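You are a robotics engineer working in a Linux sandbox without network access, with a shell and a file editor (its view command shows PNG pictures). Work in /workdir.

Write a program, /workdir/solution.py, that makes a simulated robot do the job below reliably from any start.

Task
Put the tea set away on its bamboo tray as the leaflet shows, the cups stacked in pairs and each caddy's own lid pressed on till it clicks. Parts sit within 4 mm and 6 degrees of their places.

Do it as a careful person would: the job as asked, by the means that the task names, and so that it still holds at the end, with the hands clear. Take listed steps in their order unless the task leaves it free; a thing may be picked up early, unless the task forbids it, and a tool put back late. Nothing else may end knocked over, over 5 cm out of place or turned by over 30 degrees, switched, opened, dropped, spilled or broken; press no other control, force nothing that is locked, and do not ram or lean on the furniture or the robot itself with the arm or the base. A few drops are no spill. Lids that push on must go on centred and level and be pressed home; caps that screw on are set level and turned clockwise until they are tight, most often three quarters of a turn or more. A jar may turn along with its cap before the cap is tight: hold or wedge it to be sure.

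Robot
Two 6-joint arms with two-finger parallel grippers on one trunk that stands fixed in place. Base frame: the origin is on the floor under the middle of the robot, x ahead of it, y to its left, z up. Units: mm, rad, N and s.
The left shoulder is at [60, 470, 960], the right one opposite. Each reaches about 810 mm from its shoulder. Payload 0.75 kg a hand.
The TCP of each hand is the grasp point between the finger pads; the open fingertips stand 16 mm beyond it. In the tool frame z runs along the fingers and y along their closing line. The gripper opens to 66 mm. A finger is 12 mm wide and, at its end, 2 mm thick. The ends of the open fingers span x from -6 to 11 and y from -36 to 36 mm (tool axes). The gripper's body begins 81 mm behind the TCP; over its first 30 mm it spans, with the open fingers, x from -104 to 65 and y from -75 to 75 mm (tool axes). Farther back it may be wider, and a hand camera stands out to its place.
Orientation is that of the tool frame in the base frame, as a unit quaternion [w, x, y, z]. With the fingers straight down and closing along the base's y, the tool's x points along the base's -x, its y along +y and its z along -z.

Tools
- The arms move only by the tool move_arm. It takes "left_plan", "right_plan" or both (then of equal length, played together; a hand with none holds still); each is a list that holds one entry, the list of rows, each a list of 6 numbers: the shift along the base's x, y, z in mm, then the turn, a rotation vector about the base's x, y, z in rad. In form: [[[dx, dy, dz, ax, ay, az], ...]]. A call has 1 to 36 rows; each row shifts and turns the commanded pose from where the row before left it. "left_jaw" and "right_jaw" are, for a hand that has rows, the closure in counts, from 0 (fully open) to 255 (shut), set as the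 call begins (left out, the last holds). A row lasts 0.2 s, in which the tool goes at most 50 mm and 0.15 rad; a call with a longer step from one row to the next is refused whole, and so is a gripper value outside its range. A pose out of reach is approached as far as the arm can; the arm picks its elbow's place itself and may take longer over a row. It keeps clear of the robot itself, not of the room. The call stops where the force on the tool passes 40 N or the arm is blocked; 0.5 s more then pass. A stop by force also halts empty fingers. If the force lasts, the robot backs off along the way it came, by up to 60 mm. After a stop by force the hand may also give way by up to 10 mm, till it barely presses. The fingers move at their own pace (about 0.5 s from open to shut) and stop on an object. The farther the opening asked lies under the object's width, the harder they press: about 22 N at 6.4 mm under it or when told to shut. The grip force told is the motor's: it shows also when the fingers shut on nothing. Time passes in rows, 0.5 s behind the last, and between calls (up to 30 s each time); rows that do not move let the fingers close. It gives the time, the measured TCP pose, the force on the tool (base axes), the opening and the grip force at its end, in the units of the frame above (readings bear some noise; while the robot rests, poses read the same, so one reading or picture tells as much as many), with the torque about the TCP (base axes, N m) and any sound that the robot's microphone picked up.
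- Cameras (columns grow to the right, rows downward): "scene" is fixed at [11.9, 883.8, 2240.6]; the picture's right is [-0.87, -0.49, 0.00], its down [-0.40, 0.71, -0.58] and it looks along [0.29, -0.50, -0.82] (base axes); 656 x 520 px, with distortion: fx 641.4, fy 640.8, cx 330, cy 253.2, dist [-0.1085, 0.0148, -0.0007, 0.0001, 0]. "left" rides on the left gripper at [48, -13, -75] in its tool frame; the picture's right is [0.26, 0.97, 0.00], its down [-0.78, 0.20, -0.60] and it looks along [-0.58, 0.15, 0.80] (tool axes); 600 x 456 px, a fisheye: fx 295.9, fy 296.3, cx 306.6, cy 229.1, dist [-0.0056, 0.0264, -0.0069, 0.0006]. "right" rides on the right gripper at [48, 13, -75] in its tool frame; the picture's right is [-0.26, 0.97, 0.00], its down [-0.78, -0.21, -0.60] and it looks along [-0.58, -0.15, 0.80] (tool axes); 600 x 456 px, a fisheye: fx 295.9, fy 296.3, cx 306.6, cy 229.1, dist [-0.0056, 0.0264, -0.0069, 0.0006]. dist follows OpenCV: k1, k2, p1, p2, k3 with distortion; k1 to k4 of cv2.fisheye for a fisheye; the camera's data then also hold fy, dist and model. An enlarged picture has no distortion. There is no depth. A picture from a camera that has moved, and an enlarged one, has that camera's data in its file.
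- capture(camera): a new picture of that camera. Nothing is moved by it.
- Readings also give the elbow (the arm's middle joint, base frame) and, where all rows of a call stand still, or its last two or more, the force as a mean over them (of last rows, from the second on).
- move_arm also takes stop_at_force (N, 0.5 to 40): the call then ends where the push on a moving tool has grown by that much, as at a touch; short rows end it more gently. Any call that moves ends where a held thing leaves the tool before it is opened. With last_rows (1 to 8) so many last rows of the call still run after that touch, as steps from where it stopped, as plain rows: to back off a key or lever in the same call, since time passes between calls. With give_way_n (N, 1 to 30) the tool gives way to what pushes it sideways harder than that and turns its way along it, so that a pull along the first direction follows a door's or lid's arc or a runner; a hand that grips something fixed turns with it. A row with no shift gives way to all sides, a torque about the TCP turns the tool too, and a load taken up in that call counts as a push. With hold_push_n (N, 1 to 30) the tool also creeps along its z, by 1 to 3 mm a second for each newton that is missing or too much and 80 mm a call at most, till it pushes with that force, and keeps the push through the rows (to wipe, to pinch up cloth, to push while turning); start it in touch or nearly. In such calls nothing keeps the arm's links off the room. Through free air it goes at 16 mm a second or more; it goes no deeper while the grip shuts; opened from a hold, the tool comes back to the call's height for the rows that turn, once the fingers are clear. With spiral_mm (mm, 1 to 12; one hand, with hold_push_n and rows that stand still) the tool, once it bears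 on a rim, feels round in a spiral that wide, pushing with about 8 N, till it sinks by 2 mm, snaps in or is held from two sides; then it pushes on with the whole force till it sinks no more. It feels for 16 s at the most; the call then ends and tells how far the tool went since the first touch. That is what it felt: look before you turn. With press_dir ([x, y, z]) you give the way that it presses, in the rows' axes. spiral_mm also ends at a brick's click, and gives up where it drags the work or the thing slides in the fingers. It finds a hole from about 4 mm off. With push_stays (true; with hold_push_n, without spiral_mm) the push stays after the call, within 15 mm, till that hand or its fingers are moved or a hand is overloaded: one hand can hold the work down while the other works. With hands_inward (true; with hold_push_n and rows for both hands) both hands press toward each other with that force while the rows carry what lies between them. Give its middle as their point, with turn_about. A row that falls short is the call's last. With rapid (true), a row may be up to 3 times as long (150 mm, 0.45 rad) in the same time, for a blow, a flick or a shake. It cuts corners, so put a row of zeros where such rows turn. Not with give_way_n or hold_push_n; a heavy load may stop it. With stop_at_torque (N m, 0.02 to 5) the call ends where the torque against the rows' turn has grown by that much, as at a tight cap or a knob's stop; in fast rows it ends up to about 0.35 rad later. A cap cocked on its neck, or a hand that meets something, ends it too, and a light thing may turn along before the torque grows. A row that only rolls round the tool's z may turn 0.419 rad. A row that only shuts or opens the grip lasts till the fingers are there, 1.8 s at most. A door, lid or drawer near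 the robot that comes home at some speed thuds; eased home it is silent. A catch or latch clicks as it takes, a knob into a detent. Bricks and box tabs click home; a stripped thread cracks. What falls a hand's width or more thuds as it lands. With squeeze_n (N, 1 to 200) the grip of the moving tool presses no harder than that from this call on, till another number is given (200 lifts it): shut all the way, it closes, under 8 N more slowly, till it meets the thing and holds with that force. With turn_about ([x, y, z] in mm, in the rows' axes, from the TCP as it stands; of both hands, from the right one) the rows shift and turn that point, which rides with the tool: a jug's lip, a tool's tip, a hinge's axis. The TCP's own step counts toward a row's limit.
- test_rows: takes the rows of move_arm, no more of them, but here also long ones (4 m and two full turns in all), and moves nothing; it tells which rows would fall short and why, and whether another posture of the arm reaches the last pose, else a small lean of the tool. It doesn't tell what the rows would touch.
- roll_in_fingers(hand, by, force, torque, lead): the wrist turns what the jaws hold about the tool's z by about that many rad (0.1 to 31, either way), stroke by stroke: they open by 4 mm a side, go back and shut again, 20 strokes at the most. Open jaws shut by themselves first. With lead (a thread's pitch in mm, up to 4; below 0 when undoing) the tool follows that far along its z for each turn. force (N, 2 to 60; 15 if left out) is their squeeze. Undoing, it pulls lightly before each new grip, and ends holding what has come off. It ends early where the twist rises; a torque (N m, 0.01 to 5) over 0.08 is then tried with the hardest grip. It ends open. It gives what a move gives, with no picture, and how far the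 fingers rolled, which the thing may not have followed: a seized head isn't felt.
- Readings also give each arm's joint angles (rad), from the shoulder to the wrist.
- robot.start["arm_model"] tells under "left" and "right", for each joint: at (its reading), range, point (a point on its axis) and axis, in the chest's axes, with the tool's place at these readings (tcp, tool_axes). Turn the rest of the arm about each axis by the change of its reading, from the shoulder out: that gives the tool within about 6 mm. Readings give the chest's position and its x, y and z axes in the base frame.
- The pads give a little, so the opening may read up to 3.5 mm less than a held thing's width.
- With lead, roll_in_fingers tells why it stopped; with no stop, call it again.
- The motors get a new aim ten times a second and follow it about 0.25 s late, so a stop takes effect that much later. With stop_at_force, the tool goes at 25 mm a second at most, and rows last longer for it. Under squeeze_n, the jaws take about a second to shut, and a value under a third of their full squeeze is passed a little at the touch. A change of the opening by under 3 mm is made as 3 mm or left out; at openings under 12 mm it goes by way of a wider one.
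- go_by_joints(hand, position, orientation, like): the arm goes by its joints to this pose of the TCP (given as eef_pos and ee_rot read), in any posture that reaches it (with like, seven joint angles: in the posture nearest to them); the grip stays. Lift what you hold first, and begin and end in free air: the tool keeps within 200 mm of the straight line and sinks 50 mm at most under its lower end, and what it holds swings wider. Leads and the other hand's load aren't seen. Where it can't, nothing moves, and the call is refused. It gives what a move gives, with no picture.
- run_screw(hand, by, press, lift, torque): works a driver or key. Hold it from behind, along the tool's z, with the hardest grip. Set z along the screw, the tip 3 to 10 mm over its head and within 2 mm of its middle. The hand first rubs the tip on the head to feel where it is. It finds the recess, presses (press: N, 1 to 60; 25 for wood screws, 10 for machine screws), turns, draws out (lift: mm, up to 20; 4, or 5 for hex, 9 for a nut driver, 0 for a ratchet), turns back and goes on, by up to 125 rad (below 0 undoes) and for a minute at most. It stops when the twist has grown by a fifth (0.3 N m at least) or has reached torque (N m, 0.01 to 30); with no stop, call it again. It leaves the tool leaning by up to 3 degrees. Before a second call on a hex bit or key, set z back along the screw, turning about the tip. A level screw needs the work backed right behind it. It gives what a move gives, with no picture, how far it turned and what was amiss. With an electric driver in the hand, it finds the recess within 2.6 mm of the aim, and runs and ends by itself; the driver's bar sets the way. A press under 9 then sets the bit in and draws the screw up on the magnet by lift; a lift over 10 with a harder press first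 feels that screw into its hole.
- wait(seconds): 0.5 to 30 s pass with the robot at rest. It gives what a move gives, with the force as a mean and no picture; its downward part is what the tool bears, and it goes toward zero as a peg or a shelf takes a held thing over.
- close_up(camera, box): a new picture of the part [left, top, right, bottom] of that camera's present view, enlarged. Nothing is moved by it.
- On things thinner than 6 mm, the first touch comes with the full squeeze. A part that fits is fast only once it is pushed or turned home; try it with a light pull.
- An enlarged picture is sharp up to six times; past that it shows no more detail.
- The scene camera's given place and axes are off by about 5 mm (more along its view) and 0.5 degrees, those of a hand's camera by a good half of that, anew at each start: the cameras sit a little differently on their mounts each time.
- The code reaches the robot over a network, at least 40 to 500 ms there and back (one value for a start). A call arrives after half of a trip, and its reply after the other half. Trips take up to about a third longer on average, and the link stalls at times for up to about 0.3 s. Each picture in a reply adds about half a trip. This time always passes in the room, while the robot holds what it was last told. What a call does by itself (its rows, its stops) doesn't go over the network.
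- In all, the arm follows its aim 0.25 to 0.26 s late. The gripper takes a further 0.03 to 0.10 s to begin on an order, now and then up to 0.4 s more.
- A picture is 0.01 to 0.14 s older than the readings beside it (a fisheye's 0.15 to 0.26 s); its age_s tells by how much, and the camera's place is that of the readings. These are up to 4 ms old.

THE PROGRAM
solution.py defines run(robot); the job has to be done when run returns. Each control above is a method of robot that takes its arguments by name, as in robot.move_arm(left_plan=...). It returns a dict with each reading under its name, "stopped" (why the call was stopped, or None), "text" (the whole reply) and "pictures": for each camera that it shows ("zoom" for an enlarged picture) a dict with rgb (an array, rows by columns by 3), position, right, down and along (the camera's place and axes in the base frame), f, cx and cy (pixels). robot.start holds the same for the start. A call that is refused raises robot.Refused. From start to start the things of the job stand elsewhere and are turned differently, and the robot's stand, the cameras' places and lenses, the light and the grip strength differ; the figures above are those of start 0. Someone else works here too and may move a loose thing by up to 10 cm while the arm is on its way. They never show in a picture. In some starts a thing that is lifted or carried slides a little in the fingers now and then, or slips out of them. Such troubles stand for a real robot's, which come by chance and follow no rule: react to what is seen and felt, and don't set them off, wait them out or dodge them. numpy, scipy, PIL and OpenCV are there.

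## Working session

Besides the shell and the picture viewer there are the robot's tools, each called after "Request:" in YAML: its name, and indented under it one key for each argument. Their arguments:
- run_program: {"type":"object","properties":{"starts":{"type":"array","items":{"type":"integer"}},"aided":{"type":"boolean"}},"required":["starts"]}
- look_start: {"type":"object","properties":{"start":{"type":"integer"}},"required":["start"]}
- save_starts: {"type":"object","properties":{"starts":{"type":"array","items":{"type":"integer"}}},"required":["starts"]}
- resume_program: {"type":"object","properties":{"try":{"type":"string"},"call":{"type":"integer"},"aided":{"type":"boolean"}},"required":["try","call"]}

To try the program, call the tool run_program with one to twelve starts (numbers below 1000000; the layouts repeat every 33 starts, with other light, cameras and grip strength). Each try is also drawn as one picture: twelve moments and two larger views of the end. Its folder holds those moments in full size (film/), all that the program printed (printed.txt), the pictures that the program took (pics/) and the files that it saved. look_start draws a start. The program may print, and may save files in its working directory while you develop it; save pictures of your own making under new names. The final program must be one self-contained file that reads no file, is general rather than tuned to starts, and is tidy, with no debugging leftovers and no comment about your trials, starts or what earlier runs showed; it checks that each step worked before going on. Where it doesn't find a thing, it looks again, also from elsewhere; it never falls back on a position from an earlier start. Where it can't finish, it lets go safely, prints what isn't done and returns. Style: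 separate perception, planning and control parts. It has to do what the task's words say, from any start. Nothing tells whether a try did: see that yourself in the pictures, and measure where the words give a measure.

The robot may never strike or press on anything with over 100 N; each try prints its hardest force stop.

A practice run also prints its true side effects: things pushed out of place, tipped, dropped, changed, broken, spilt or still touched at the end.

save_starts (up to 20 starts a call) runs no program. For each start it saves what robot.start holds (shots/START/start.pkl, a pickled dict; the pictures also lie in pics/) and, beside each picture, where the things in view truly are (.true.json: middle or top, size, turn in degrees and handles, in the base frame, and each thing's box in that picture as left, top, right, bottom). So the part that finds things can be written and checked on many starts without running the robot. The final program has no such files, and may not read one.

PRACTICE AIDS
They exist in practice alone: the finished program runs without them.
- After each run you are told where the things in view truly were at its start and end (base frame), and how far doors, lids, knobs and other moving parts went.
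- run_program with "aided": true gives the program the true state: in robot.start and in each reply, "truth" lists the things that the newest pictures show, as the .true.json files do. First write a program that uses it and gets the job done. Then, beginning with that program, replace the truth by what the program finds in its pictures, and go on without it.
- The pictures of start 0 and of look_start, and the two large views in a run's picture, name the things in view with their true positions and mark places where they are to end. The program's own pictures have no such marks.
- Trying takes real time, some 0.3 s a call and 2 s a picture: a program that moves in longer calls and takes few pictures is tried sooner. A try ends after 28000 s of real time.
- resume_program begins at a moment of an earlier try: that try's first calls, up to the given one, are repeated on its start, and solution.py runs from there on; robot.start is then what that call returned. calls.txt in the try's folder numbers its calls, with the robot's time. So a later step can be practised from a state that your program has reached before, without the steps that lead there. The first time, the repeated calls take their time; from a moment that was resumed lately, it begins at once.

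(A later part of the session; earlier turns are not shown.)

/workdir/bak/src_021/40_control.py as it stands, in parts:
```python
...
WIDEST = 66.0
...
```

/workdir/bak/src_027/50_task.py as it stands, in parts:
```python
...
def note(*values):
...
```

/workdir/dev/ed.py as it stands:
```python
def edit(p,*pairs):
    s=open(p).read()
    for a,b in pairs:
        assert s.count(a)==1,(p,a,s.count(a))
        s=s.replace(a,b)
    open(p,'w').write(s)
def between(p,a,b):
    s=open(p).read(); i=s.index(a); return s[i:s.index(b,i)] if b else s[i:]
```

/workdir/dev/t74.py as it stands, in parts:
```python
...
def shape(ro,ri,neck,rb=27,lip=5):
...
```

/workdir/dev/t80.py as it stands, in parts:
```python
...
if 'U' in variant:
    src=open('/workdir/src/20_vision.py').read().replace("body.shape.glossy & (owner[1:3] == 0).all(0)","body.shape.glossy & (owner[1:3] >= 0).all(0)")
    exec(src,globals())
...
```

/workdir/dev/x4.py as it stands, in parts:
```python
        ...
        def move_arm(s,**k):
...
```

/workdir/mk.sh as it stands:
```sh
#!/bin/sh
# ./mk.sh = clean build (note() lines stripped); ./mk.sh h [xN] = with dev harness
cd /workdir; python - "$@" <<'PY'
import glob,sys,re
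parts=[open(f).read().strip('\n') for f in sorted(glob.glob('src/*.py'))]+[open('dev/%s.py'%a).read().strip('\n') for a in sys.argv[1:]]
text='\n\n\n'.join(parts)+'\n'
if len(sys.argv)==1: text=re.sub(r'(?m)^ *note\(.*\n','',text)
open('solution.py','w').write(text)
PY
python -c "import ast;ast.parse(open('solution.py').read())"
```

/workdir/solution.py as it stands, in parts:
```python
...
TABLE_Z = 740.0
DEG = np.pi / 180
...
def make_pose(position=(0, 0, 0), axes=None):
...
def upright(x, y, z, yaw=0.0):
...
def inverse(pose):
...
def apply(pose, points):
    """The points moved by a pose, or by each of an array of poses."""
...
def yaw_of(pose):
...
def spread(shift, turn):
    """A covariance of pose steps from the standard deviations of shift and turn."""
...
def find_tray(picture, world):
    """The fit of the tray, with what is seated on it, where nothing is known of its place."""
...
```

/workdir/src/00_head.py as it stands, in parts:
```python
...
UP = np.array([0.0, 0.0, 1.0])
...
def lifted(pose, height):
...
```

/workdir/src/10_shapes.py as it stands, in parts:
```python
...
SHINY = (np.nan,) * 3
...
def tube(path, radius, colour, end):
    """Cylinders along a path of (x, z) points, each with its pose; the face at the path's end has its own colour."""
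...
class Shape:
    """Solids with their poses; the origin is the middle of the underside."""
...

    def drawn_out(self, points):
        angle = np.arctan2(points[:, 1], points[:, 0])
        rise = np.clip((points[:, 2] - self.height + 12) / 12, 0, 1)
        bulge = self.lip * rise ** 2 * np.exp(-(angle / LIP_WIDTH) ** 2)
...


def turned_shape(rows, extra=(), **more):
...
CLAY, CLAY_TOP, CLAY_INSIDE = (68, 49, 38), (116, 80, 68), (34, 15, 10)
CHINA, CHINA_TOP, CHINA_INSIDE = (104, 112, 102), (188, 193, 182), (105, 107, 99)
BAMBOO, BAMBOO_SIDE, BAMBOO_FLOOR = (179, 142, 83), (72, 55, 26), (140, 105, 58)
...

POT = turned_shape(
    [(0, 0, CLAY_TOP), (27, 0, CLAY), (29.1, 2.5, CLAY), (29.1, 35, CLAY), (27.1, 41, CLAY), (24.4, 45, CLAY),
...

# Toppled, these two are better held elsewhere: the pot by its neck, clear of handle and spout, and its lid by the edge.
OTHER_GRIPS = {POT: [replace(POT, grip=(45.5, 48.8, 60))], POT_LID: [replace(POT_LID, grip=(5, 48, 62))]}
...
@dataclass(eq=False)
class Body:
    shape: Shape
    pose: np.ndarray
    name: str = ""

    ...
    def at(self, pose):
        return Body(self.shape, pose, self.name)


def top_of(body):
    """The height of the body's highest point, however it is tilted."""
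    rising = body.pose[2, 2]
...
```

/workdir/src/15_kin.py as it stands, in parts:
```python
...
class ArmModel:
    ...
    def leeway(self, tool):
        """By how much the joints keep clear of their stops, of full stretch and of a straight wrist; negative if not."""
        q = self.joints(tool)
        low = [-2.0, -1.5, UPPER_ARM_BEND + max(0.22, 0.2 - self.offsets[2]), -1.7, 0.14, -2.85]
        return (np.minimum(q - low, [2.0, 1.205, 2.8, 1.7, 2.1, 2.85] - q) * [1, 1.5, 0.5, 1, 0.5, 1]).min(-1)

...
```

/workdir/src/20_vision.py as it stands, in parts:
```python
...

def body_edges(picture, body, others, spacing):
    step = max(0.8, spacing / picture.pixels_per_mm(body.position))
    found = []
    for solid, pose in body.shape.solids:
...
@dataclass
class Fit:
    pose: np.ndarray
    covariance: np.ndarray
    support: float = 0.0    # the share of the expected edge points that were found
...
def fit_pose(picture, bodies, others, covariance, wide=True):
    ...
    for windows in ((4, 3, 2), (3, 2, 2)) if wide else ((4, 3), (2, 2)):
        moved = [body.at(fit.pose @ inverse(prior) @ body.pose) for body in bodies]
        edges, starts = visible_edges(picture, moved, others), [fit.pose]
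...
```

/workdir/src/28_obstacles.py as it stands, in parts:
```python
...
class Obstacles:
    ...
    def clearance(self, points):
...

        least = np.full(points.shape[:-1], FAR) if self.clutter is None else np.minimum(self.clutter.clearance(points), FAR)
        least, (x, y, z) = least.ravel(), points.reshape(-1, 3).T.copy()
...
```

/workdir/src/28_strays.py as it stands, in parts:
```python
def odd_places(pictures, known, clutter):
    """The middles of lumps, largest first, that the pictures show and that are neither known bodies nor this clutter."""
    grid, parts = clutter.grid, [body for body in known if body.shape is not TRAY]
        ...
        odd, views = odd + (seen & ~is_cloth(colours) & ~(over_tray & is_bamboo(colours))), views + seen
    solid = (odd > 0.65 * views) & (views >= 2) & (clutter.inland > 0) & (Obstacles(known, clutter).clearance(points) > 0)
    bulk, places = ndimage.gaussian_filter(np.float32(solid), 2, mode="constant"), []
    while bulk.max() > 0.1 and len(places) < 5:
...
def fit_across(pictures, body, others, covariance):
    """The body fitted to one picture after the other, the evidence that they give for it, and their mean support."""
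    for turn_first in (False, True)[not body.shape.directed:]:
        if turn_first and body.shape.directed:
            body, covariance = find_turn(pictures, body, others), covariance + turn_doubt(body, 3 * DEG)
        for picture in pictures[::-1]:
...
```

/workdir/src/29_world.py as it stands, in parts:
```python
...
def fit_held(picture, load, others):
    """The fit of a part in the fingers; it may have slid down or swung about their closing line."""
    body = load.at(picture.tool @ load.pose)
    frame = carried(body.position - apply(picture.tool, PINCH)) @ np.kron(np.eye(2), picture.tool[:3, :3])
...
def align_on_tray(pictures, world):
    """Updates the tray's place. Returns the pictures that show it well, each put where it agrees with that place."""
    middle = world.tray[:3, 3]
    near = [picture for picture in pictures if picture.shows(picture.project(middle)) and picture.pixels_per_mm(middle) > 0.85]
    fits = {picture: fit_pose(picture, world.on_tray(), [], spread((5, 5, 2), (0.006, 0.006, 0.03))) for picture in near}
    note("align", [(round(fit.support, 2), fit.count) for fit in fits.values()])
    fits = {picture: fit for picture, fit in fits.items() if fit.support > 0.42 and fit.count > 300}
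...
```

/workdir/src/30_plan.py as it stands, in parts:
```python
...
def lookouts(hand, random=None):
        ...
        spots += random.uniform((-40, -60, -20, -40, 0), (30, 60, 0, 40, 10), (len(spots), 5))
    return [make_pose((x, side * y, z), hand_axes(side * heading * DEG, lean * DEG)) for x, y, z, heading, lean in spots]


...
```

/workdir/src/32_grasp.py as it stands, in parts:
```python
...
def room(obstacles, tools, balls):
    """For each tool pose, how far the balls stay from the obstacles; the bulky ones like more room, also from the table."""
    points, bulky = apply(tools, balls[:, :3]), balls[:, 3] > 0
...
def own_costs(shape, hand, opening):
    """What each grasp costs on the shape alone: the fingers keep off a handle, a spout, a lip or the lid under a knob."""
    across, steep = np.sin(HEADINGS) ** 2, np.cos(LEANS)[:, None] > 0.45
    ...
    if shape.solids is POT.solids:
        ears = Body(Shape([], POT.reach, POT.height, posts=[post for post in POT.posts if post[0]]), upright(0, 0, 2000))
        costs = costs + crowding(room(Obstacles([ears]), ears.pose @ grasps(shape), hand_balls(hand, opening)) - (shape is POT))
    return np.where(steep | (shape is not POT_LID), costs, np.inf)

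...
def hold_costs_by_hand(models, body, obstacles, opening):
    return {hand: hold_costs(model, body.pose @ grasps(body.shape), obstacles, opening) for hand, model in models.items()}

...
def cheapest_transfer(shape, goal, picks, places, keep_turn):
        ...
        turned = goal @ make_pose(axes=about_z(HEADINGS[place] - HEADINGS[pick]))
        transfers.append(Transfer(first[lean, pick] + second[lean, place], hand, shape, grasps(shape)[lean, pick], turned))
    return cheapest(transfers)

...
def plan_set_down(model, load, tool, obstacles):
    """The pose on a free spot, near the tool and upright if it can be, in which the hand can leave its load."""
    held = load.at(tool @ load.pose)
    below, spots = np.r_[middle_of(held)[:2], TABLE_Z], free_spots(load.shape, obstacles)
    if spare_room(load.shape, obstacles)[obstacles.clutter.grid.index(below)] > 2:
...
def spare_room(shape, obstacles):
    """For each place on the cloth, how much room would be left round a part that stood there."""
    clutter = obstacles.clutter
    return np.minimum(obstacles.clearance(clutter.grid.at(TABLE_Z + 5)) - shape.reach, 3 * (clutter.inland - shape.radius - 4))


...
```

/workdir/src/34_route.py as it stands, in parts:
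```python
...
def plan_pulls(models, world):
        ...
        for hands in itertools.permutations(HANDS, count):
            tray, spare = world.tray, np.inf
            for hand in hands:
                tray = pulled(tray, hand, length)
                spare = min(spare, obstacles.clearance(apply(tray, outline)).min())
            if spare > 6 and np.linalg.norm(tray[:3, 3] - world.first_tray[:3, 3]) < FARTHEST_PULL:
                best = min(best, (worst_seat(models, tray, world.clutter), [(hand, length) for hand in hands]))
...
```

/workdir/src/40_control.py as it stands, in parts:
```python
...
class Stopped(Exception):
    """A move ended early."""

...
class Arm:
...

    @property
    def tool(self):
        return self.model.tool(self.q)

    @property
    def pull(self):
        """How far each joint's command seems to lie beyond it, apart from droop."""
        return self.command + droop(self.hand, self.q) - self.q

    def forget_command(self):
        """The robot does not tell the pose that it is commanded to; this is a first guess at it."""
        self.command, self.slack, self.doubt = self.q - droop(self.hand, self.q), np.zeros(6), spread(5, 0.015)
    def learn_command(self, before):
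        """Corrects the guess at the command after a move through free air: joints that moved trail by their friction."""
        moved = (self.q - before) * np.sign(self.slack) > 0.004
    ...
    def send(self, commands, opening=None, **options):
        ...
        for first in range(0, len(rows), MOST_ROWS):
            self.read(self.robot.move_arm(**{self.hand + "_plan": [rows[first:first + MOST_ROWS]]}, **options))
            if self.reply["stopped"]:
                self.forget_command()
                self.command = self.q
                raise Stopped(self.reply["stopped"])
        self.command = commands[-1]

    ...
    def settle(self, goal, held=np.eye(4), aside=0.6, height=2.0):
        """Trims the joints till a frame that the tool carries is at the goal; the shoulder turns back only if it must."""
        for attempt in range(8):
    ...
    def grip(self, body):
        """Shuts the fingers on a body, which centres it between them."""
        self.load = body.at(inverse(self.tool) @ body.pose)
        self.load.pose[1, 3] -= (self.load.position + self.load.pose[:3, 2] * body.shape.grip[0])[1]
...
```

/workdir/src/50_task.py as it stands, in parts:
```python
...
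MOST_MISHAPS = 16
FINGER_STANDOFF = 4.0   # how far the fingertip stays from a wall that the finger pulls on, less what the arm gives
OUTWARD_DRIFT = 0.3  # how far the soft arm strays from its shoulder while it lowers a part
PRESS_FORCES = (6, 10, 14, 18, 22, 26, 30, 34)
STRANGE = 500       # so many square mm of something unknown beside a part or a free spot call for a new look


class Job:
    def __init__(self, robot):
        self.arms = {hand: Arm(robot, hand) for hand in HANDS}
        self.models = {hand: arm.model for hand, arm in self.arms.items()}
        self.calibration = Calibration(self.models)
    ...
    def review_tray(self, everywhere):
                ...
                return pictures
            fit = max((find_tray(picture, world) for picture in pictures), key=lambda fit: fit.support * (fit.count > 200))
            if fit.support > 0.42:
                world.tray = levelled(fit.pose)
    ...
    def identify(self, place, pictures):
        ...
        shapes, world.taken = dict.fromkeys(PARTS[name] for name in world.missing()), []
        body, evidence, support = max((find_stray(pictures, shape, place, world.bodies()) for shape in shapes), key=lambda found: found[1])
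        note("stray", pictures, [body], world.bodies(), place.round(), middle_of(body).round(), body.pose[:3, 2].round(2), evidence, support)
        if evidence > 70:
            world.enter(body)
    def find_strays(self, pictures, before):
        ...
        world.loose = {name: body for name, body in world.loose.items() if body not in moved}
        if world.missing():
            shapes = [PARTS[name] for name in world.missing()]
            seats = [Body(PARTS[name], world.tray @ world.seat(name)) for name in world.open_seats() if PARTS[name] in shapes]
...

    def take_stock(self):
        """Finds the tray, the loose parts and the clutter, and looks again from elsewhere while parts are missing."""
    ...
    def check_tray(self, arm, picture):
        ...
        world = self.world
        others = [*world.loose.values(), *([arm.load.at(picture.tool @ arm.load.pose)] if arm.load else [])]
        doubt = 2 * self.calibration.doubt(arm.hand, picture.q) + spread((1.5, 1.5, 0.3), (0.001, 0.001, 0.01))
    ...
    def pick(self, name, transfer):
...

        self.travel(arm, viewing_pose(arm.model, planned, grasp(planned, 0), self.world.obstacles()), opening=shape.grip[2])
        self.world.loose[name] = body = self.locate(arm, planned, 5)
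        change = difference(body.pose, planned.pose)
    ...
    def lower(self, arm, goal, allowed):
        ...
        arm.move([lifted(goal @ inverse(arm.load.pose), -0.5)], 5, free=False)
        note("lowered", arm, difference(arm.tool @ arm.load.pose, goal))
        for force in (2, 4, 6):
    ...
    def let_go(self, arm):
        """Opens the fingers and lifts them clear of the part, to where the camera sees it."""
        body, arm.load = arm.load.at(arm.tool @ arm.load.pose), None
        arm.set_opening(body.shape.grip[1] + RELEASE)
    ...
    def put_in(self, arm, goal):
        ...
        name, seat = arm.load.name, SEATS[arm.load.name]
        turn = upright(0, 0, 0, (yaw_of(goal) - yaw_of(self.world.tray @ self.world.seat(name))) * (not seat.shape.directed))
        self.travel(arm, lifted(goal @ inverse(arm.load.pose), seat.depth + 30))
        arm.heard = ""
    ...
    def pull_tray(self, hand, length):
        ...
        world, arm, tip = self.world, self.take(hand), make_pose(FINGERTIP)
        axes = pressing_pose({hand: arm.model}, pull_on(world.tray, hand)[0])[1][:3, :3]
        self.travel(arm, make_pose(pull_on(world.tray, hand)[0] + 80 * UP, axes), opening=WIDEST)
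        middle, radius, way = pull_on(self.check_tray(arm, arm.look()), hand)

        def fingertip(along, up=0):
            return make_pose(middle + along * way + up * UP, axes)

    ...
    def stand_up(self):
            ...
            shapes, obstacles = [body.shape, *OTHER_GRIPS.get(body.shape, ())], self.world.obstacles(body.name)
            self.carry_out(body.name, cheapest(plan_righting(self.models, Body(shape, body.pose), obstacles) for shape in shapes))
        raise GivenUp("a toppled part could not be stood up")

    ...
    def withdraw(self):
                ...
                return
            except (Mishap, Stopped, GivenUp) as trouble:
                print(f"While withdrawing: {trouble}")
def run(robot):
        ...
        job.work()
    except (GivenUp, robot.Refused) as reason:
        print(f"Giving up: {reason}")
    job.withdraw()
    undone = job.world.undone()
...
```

```bash
cd /workdir; cp -r src bak/src_pretidy; python - <<'E'
exec(open('dev/ed.py').read())
p='src/10_shapes.py'
edit(p,(between(p,"POT = turned_shape(","# Toppled, these two"),'''HANDLE = [(-26, 41.3), (-42.3, 41.3), (-46.8, 38.7), (-48.7, 32.5), (-46.8, 26.3), (-42.3, 23.7), (-28, 23.7)]
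SPOUT = [(28, 27), (41.8, 36), (46.6, 46)]
POT = turned_shape(
    [(0, 0, CLAY_TOP), (27, 0, CLAY), (29.1, 2.5, CLAY), (29.1, 35, CLAY), (27.1, 41, CLAY), (24.4, 45, CLAY),
     (24.4, 50, CLAY_TOP), (21.2, 50, CLAY_INSIDE), (21.2, 4, CLAY_INSIDE), (0, 4, None)],
    tube(HANDLE, 2.9, CLAY, CLAY) + tube(SPOUT, 3.9, CLAY, CLAY_TOP),
    rim=(50, 21.2, 24.4), grip=(23, 58, 66), reach=53, directed=True,
    posts=[(0, 29, 42), (0, 25, 50), (-34, 5, 45), (-41, 5, 45), (-48, 5, 43), (33, 6, 38), (40, 5, 46), (46, 5, 52)])
PITCHER = turned_shape(
    [(0, 0, CHINA_TOP), (24.5, 0, CHINA), (27, 3, CHINA), (27, 48, CHINA), (26, 55, CHINA), (27.2, 62, CHINA_TOP),
     (24, 62, CHINA_INSIDE), (23.4, 4, CHINA_INSIDE), (0, 4, None)],
    rim=(62, 24, 27.2), grip=(36, 54, 66), posts=[(0, 27, 62), (24, 9, 62)], reach=33, lip=5, directed=True)
INFUSER = turned_shape(
    [(0, 0, SHINY), (17, 0, SHINY), (20.2, 4, SHINY), (20.2, 31.3, SHINY), (24, 31.3, SHINY), (24, 39, SHINY),
     (17.4, 39, SHINY), (17.4, 2.5, SHINY), (0, 2.5, None)],
    rim=(39, 17.4, 24), grip=(31.5, 48, 62))
POT_LID = turned_shape(
    [(0, 0, CLAY_TOP), (16.2, 0, CLAY), (16.2, 7, CLAY_TOP), (24, 7, CLAY), (24, 9.5, CLAY_TOP), (5, 13, CLAY),
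     (5, 16, CLAY), (8, 17, CLAY), (8, 25, CLAY), (7, 26, CLAY), (0, 26, None)],
    rim=(9, 24), grip=(14.5, 16, 34), posts=[(0, 24, 11), (0, 8, 26)])
CUP = turned_shape(
    [(0, 0, CHINA_TOP), (17.5, 0, CHINA_INSIDE), (18.8, 2, CHINA_INSIDE), (18.8, 8, CHINA_TOP), (23, 9, CHINA),
     (23, 24.8, COBALT), (23, 27.8, CHINA), (23, 32, CHINA_TOP), (20, 32, CHINA_INSIDE), (20, 10, CHINA_INSIDE),
     (0, 4, None)],
    rim=(32, 20, 23), grip=(19, 46, 60))
CADDY = {name: turned_shape(
    [(0, 0, top), (21, 0, side), (22, 1, side), (22, 49.7, top), (18.5, 49.7, SHINY), (18.5, 61.8, SHINY),
     (17.4, 61.8, SHINY), (17.4, 2, SHINY), (0, 2, None)],
    rim=(62, 18), grip=(34, 44, 58), glossy=True) for name, (side, top) in LACQUER.items()}
CADDY_LID = {name: turned_shape(
    [(0, 13, top), (19.5, 13, side), (19.5, 0, top), (22.1, 0, side), (22.1, 14.7, np.mean([side, top], 0)),
     (21.1, 16.2, top), (0, 16.2, None)],
    rim=(15, 22), grip=(4, 44.6, 58)) for name, (side, top) in LACQUER.items()}

'''),
("CHINA, CHINA_TOP, CHINA_INSIDE = (104, 112, 102), (188, 193, 182), (105, 107, 99)","CHINA, CHINA_TOP, CHINA_INSIDE, COBALT = (104, 112, 102), (188, 193, 182), (105, 107, 99), (35, 50, 70)"),
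("""    def drawn_out(self, points):
""","""    def drawn_out(self, points):
        \"\"\"Points of the round solid, moved to where the lip has them.\"\"\"
"""),
("""class Body:
    shape""","""class Body:
    \"\"\"A shape at a pose.\"\"\"
    shape"""),
("""        return Body(self.shape, pose, self.name)
""","""        return Body(self.shape, pose, self.name)

    def moved(self, motion):
        return self.at(motion @ self.pose)
"""))
edit('src/15_kin.py',('"""By how much the joints keep clear of their stops, of full stretch and of a straight wrist; negative if not."""','"""How far the joints keep clear of their stops, of full stretch and of a straight wrist; negative if not."""'),
("""        return (np.minimum(q - low, [2.0, 1.205, 2.8, 1.7, 2.1, 2.85] - q) * [1, 1.5, 0.5, 1, 0.5, 1]).min(-1)""","""        high = [2.0, 1.205, 2.8, 1.7, 2.1, 2.85]
        return (np.minimum(q - low, high - q) * [1, 1.5, 0.5, 1, 0.5, 1]).min(-1)"""))
edit('src/20_vision.py',("moved = [body.at(fit.pose @ inverse(prior) @ body.pose) for body in bodies]","moved = [body.moved(fit.pose @ inverse(prior)) for body in bodies]"),
("""def body_edges(picture, body, others, spacing):
""","""def body_edges(picture, body, others, spacing):
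    \"\"\"The edges of a body that the picture should show past the fingers and the others, so many pixels apart.\"\"\"
"""),
("""class Fit:
""","""class Fit:
    \"\"\"A pose as a picture has it.\"\"\"
"""))
p='src/28_obstacles.py'
edit(p,(between(p,"        least = np.full(",None),'''        x, y, z = points.reshape(-1, 3).T.copy()
        gaps = np.full(len(z), FAR) if self.clutter is None else np.minimum(self.clutter.clearance(points), FAR).ravel()
        for post_x, post_y, top, radius in self.posts:
            around = radius + FAR
            near = np.flatnonzero((np.abs(x - post_x) < around) & (np.abs(y - post_y) < around) & (z < top + FAR))
            aside = np.hypot(x[near] - post_x, y[near] - post_y) - radius
            gaps[near] = np.minimum(gaps[near], beyond(aside, z[near] - top))
        for to_tray in self.trays:
            near = np.flatnonzero(z < TABLE_Z + TRAY_TOP + FAR)
            own = apply(to_tray, np.c_[x[near], y[near], z[near]])
            aside = (np.abs(own[:, :2]) - TRAY_HALF).max(-1)
            gaps[near] = np.minimum(gaps[near], beyond(aside, own[:, 2] - TRAY_TOP))
        return gaps.reshape(points.shape[:-1])
'''))
edit('src/28_strays.py',('"""The middles of lumps, largest first, that the pictures show and that are neither known bodies nor this clutter."""','"""The middles of lumps, largest first, that the pictures show and that are neither known nor in this clutter."""'),
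("""    solid = (odd > 0.65 * views) & (views >= 2) & (clutter.inland > 0) & (Obstacles(known, clutter).clearance(points) > 0)
""","""    unexplained = (clutter.inland > 0) & (Obstacles(known, clutter).clearance(points) > 0)
    solid = (odd > 0.65 * views) & (views >= 2) & unexplained
"""),
("""    for turn_first in (False, True)[not body.shape.directed:]:
        if turn_first and body.shape.directed:
""","""    for turning in (False, True) if body.shape.directed else (False,):
        if turning:
"""))
edit('src/29_world.py',("""    middle = world.tray[:3, 3]
    near = [picture for picture in pictures if picture.shows(picture.project(middle)) and picture.pixels_per_mm(middle) > 0.85]
    fits = {picture: fit_pose(picture, world.on_tray(), [], spread((5, 5, 2), (0.006, 0.006, 0.03))) for picture in near}
""","""    middle, doubt = world.tray[:3, 3], spread((5, 5, 2), (0.006, 0.006, 0.03))
    fits = {picture: fit_pose(picture, world.on_tray(), [], doubt) for picture in pictures
            if picture.shows(picture.project(middle)) and picture.pixels_per_mm(middle) > 0.85}
"""),
("body = load.at(picture.tool @ load.pose)","body = load.moved(picture.tool)"))
edit('src/30_plan.py',("""    return [make_pose((x, side * y, z), hand_axes(side * heading * DEG, lean * DEG)) for x, y, z, heading, lean in spots]""","""    return [make_pose((x, side * y, z), hand_axes(side * heading * DEG, lean * DEG))
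            for x, y, z, heading, lean in spots]"""))
edit('src/32_grasp.py',('"""For each tool pose, how far the balls stay from the obstacles; the bulky ones like more room, also from the table."""','"""For each tool pose, how far the balls stay from the obstacles; bulky ones need more, also from the table."""'),
('"""What each grasp costs on the shape alone: the fingers keep off a handle, a spout, a lip or the lid under a knob."""','"""What each grasp costs on the shape alone: the fingers keep off handle, spout, lip, and the lid under a knob."""'),
("""        ears = Body(Shape([], POT.reach, POT.height, posts=[post for post in POT.posts if post[0]]), upright(0, 0, 2000))
        costs = costs + crowding(room(Obstacles([ears]), ears.pose @ grasps(shape), hand_balls(hand, opening)) - (shape is POT))
""","""        aloft, ears = upright(0, 0, 2000), replace(POT, posts=[post for post in POT.posts if post[0]])
        clearance = room(Obstacles([Body(ears, aloft)]), aloft @ grasps(shape), hand_balls(hand, opening))
        costs = costs + crowding(clearance - (shape is POT))
"""),
("""    return {hand: hold_costs(model, body.pose @ grasps(body.shape), obstacles, opening) for hand, model in models.items()}""","""    tools = body.pose @ grasps(body.shape)
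    return {hand: hold_costs(model, tools, obstacles, opening) for hand, model in models.items()}"""),
("""        transfers.append(Transfer(first[lean, pick] + second[lean, place], hand, shape, grasps(shape)[lean, pick], turned))
""","""        cost = first[lean, pick] + second[lean, place]
        transfers.append(Transfer(cost, hand, shape, grasps(shape)[lean, pick], turned))
"""),
("""    clutter = obstacles.clutter
    return np.minimum(obstacles.clearance(clutter.grid.at(TABLE_Z + 5)) - shape.reach, 3 * (clutter.inland - shape.radius - 4))
""","""    beside = obstacles.clearance(obstacles.clutter.grid.at(TABLE_Z + 5)) - shape.reach
    return np.minimum(beside, 3 * (obstacles.clutter.inland - shape.radius - 4))
"""),
("held = load.at(tool @ load.pose)\n    below, spots = np.r_[middle_of(held)[:2], TABLE_Z]","below, spots = np.r_[middle_of(load.moved(tool))[:2], TABLE_Z]"))
edit('src/40_control.py',('"""Corrects the guess at the command after a move through free air: joints that moved trail by their friction."""','"""Corrects the guess at the command after a free move: the joints that moved trail by their friction."""'),
('"""Trims the joints till a frame that the tool carries is at the goal; the shoulder turns back only if it must."""','"""Trims the joints till a frame on the tool is at the goal; the shoulder turns back only if it must."""'),
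("self.load = body.at(inverse(self.tool) @ body.pose)","self.load = body.moved(inverse(self.tool))"),
('''    @property
    def pull(self):''','''    @property
    def held(self):
        """The load as it stands in the room."""
        return self.load.moved(self.tool)

    def tool_for(self, pose):
        """The tool pose that holds the load at this pose."""
        return pose @ inverse(self.load.pose)

    @property
    def pull(self):'''))
p='src/50_task.py'
edit(p,("""            fit = max((find_tray(picture, world) for picture in pictures), key=lambda fit: fit.support * (fit.count > 200))
""","""            fits = [find_tray(picture, world) for picture in pictures]
            fit = max(fits, key=lambda fit: fit.support * (fit.count > 200))
"""),
("""        body, evidence, support = max((find_stray(pictures, shape, place, world.bodies()) for shape in shapes), key=lambda found: found[1])
        note("stray", pictures, [body], world.bodies(), place.round(), middle_of(body).round(), body.pose[:3, 2].round(2), evidence, support)
""","""        candidates = [find_stray(pictures, shape, place, world.bodies()) for shape in shapes]
        body, evidence, _ = max(candidates, key=lambda candidate: candidate[1])
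        note("stray", pictures, [body], world.bodies(), place.round(), middle_of(body).round(), body.pose[:3, 2].round(2), evidence, _)
"""),
(between(p,"        if world.missing():\n            shapes =","    def take_stock"),'''        if not world.missing():
            return
        shapes = [PARTS[name] for name in world.missing()]
        seats = [Body(PARTS[name], world.tray @ world.seat(name)) for name in world.open_seats()]
        likely = [body for body in before + seats if body.shape in shapes]
        odd = odd_places(pictures, world.bodies(), world.first_clutter)
        for place in [*map(middle_of, moved), *odd, *map(middle_of, likely)]:
            explained = any(np.linalg.norm(middle_of(body) - place) <= 30 for body in world.loose.values())
            if world.missing() and not explained:
                self.identify(place, pictures)

'''),
("""        self.travel(arm, viewing_pose(arm.model, planned, grasp(planned, 0), self.world.obstacles()), opening=shape.grip[2])
""","""        view = viewing_pose(arm.model, planned, grasp(planned, 0), self.world.obstacles())
        self.travel(arm, view, opening=shape.grip[2])
"""),
("""        turn = upright(0, 0, 0, (yaw_of(goal) - yaw_of(self.world.tray @ self.world.seat(name))) * (not seat.shape.directed))
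""","""        yaw = 0 if seat.shape.directed else yaw_of(goal) - yaw_of(self.world.tray @ self.world.seat(name))
        turn = upright(0, 0, 0, yaw)
"""),
("""            self.carry_out(body.name, cheapest(plan_righting(self.models, Body(shape, body.pose), obstacles) for shape in shapes))
""","""            transfers = [plan_righting(self.models, Body(shape, body.pose), obstacles) for shape in shapes]
            self.carry_out(body.name, cheapest(transfers))
"""),
("""FINGER_STANDOFF = 4.0   # how far the fingertip stays from a wall that the finger pulls on, less what the arm gives
OUTWARD_DRIFT = 0.3  # how far the soft arm strays from its shoulder while it lowers a part
PRESS_FORCES = (6, 10, 14, 18, 22, 26, 30, 34)
STRANGE = 500       # so many square mm of something unknown beside a part or a free spot call for a new look
""","""PRESS_FORCES = (6, 10, 14, 18, 22, 26, 30, 34)
FINGER_STANDOFF = 4.0   # how far the fingertip stays from a wall that the finger pulls on, less what the arm gives
OUTWARD_DRIFT = 0.3     # how far the soft arm strays from its shoulder while it lowers a part
STRANGE = 500           # so many square mm of something unknown beside a part or a free spot call for a new look
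"""),
("class Job:\n",'class Job:\n    """Looks, plans and moves in turn; after a mishap it takes stock and goes on from what it finds."""\n\n'))
import re
s=open(p).read()
s=s.replace("arm.load.at(picture.tool @ arm.load.pose)","arm.load.moved(picture.tool)").replace("arm.load.at(arm.tool @ arm.load.pose)","arm.held").replace("arm.tool @ arm.load.pose","arm.held.pose")
s=re.sub(r"(\w+) @ inverse\(arm\.load\.pose\)",r"arm.tool_for(\1)",s)
open(p,'w').write(s)
E
./mk.sh; grep -n "^.\{121,\}" solution.py; cat dev/t44.py | head -30; python dev/t44.py; grep -n "tool_for\|arm.held" src/50_task.py | grep -v "note("
```

```text
exec(open('/workdir/dev/lib.py').read())
import builtins,ast,symtable
src=open('/workdir/solution.py').read(); g={}; exec(src,g)
def walk(t):
    for s in t.get_symbols():
        if s.is_global() and s.is_referenced() and s.get_name() not in g and not hasattr(builtins,s.get_name()): print('UNDEFINED',s.get_name(),'in',t.get_name())
    for c in t.get_children(): walk(c)
walk(symtable.symtable(src,'s','exec'))
L=Log('017_start3'); v=L[24]; p=v[0]; load=Body(PITCHER,inverse(p.tool)@nudged(v[1][0].pose,-L.log[24][2][4]))
t=time.time(); f=fit_held(p,load,v[2]); print(f.support,difference(f.pose,p.tool@load.pose)*[1,1,1,57,57,57],f.pose[2,3],time.time()-t)
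L=Log('017_start8'); v=L[125]; tr=L[124][1][0].pose; f=fit_seated(v[0],Body(CUP,tr@upright(*RECESSES['inner cup'][:2],10)),v[2]); print(f.support,tilt_of(f.pose)/DEG)
UNDEFINED name in top
UNDEFINED side in top
UNDEFINED top in top
UNDEFINED place in top
UNDEFINED step in top
UNDEFINED seat in top
UNDEFINED z in top
UNDEFINED x0 in top
UNDEFINED x1 in top
UNDEFINED y0 in top
UNDEFINED y1 in top
UNDEFINED x in top
UNDEFINED y in top
0.5372235495819614 [  0.32  -0.1  -24.77   0.81   0.79   2.  ] 744.3977614427168 0.8027288913726807
0.774590118819244 10.178647399127877
260:        arm.move([lifted(arm.tool_for(goal), -0.5)], 5, free=False)
263:            if difference(arm.held.pose, goal)[2] > allowed:
270:        body, arm.load = arm.held, None
281:        if np.linalg.norm(difference(goal, arm.held.pose) * [1, 1, 0, 60, 60, 60]) > 15:
282:            self.travel(arm, lifted(arm.tool_for(goal), 65))
292:        arm.move([lifted(arm.tool_for(goal), 12)], 12)
296:        pose = arm.held.pose
322:        tool, balls = arm.tool_for(goal), hand_balls(arm.hand, PARTS[name].grip[1])
331:        pose = arm.held.pose
345:            arm.move([lifted(arm.tool_for(mouth), gap + 1)], 6)
347:            miss = difference(arm.held.pose, lifted(mouth, gap))
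352:                arm.move([lifted(arm.tool_for(mouth), -6)], 3, free=False)
353:                miss = difference(arm.held.pose, mouth)
359:                arm.move([lifted(arm.tool, 14 - difference(arm.held.pose, mouth)[2])], 5, free=False)
367:        self.travel(arm, lifted(arm.tool_for(goal), seat.depth + 30))
```

```bash
cd /workdir; python - <<'E'
exec(open('dev/ed.py').read())
edit('src/34_route.py',("""            tray, spare = world.tray, np.inf
            for hand in hands:
                tray = pulled(tray, hand, length)
                spare = min(spare, obstacles.clearance(apply(tray, outline)).min())
            if spare > 6 and np.linalg.norm""","""            tray, possible = world.tray, True
            for hand in hands:
                possible &= pressing_pose({hand: models[hand]}, pull_on(tray, hand)[0])[0] is not None
                tray = pulled(tray, hand, length)
                possible &= obstacles.clearance(apply(tray, outline)).min() > 6
            if possible and np.linalg.norm"""))
edit('src/50_task.py',("""        axes = pressing_pose({hand: arm.model}, pull_on(world.tray, hand)[0])[1][:3, :3]
        self.travel(arm, make_pose(pull_on(world.tray, hand)[0] + 80 * UP, axes), opening=WIDEST)
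""","""        _, tool = pressing_pose({hand: arm.model}, pull_on(world.tray, hand)[0])
        if tool is None:
            return
        self.travel(arm, lifted(tool, 65), opening=WIDEST)
"""),("return make_pose(middle + along * way + up * UP, axes)","return make_pose(middle + along * way + up * UP, tool[:3, :3])"),
("""    except (GivenUp, robot.Refused) as reason:
        print(f"Giving up: {reason}")
""","""    except Exception as reason:     # whatever it is, the hands still let go and the rest is told
        print(f"Giving up: {reason!r}")
        note("gave up", __import__("traceback").format_exc())
"""),
("            except (Mishap, Stopped, GivenUp) as trouble:","            except (Mishap, Stopped, GivenUp) as trouble:"))
edit('src/40_control.py',("""            self.read(self.robot.move_arm(**{self.hand + "_plan": [rows[first:first + MOST_ROWS]]}, **options))
""","""            try:
                self.read(self.robot.move_arm(**{self.hand + "_plan": [rows[first:first + MOST_ROWS]]}, **options))
            except self.robot.Refused as refusal:
                self.forget_command()
                raise Stopped(str(refusal)) from refusal
"""),('"""A move ended early."""','"""A move ended early or was refused."""'))
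E
grep -n "def pull_tray" -A24 src/50_task.py; ./mk.sh h
```

```text
405:    def pull_tray(self, hand, length):
406-        """Draws the tray toward a shoulder with the shut fingertips in one of its recesses."""
407-        world, arm, tip = self.world, self.take(hand), make_pose(FINGERTIP)
408-        _, tool = pressing_pose({hand: arm.model}, pull_on(world.tray, hand)[0])
409-        if tool is None:
410-            return
411-        self.travel(arm, lifted(tool, 65), opening=WIDEST)
412-        middle, radius, way = pull_on(self.check_tray(arm, arm.look()), hand)
413-
414-        def fingertip(along, up=0):
415-            return make_pose(middle + along * way + up * UP, tool[:3, :3])
416-
417-        arm.move([fingertip(0, 30) @ inverse(tip)], 15, opening=0)
418-        arm.move([fingertip(0, 2) @ inverse(tip)], 6)
419-        arm.settle(fingertip(0), tip, 1.5, 1.5)
420-        arm.move([fingertip(radius - FINGER_STANDOFF + length) @ inverse(tip)], 4, free=False)
421-        note("pulled", arm, difference(arm.tool @ tip, fingertip(radius - FINGER_STANDOFF + length)), arm.reply[hand + "_wrist_force"])
422-        arm.move([fingertip(length + 5) @ inverse(tip)], 6, free=False)
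423-        arm.rise(50)
424-        world.tray = pulled(world.tray, hand, length)
425-        self.review_tray(everywhere=False)
426-        note("drawn", difference(world.tray, world.first_tray))
427-
428-    # The job
429-
```

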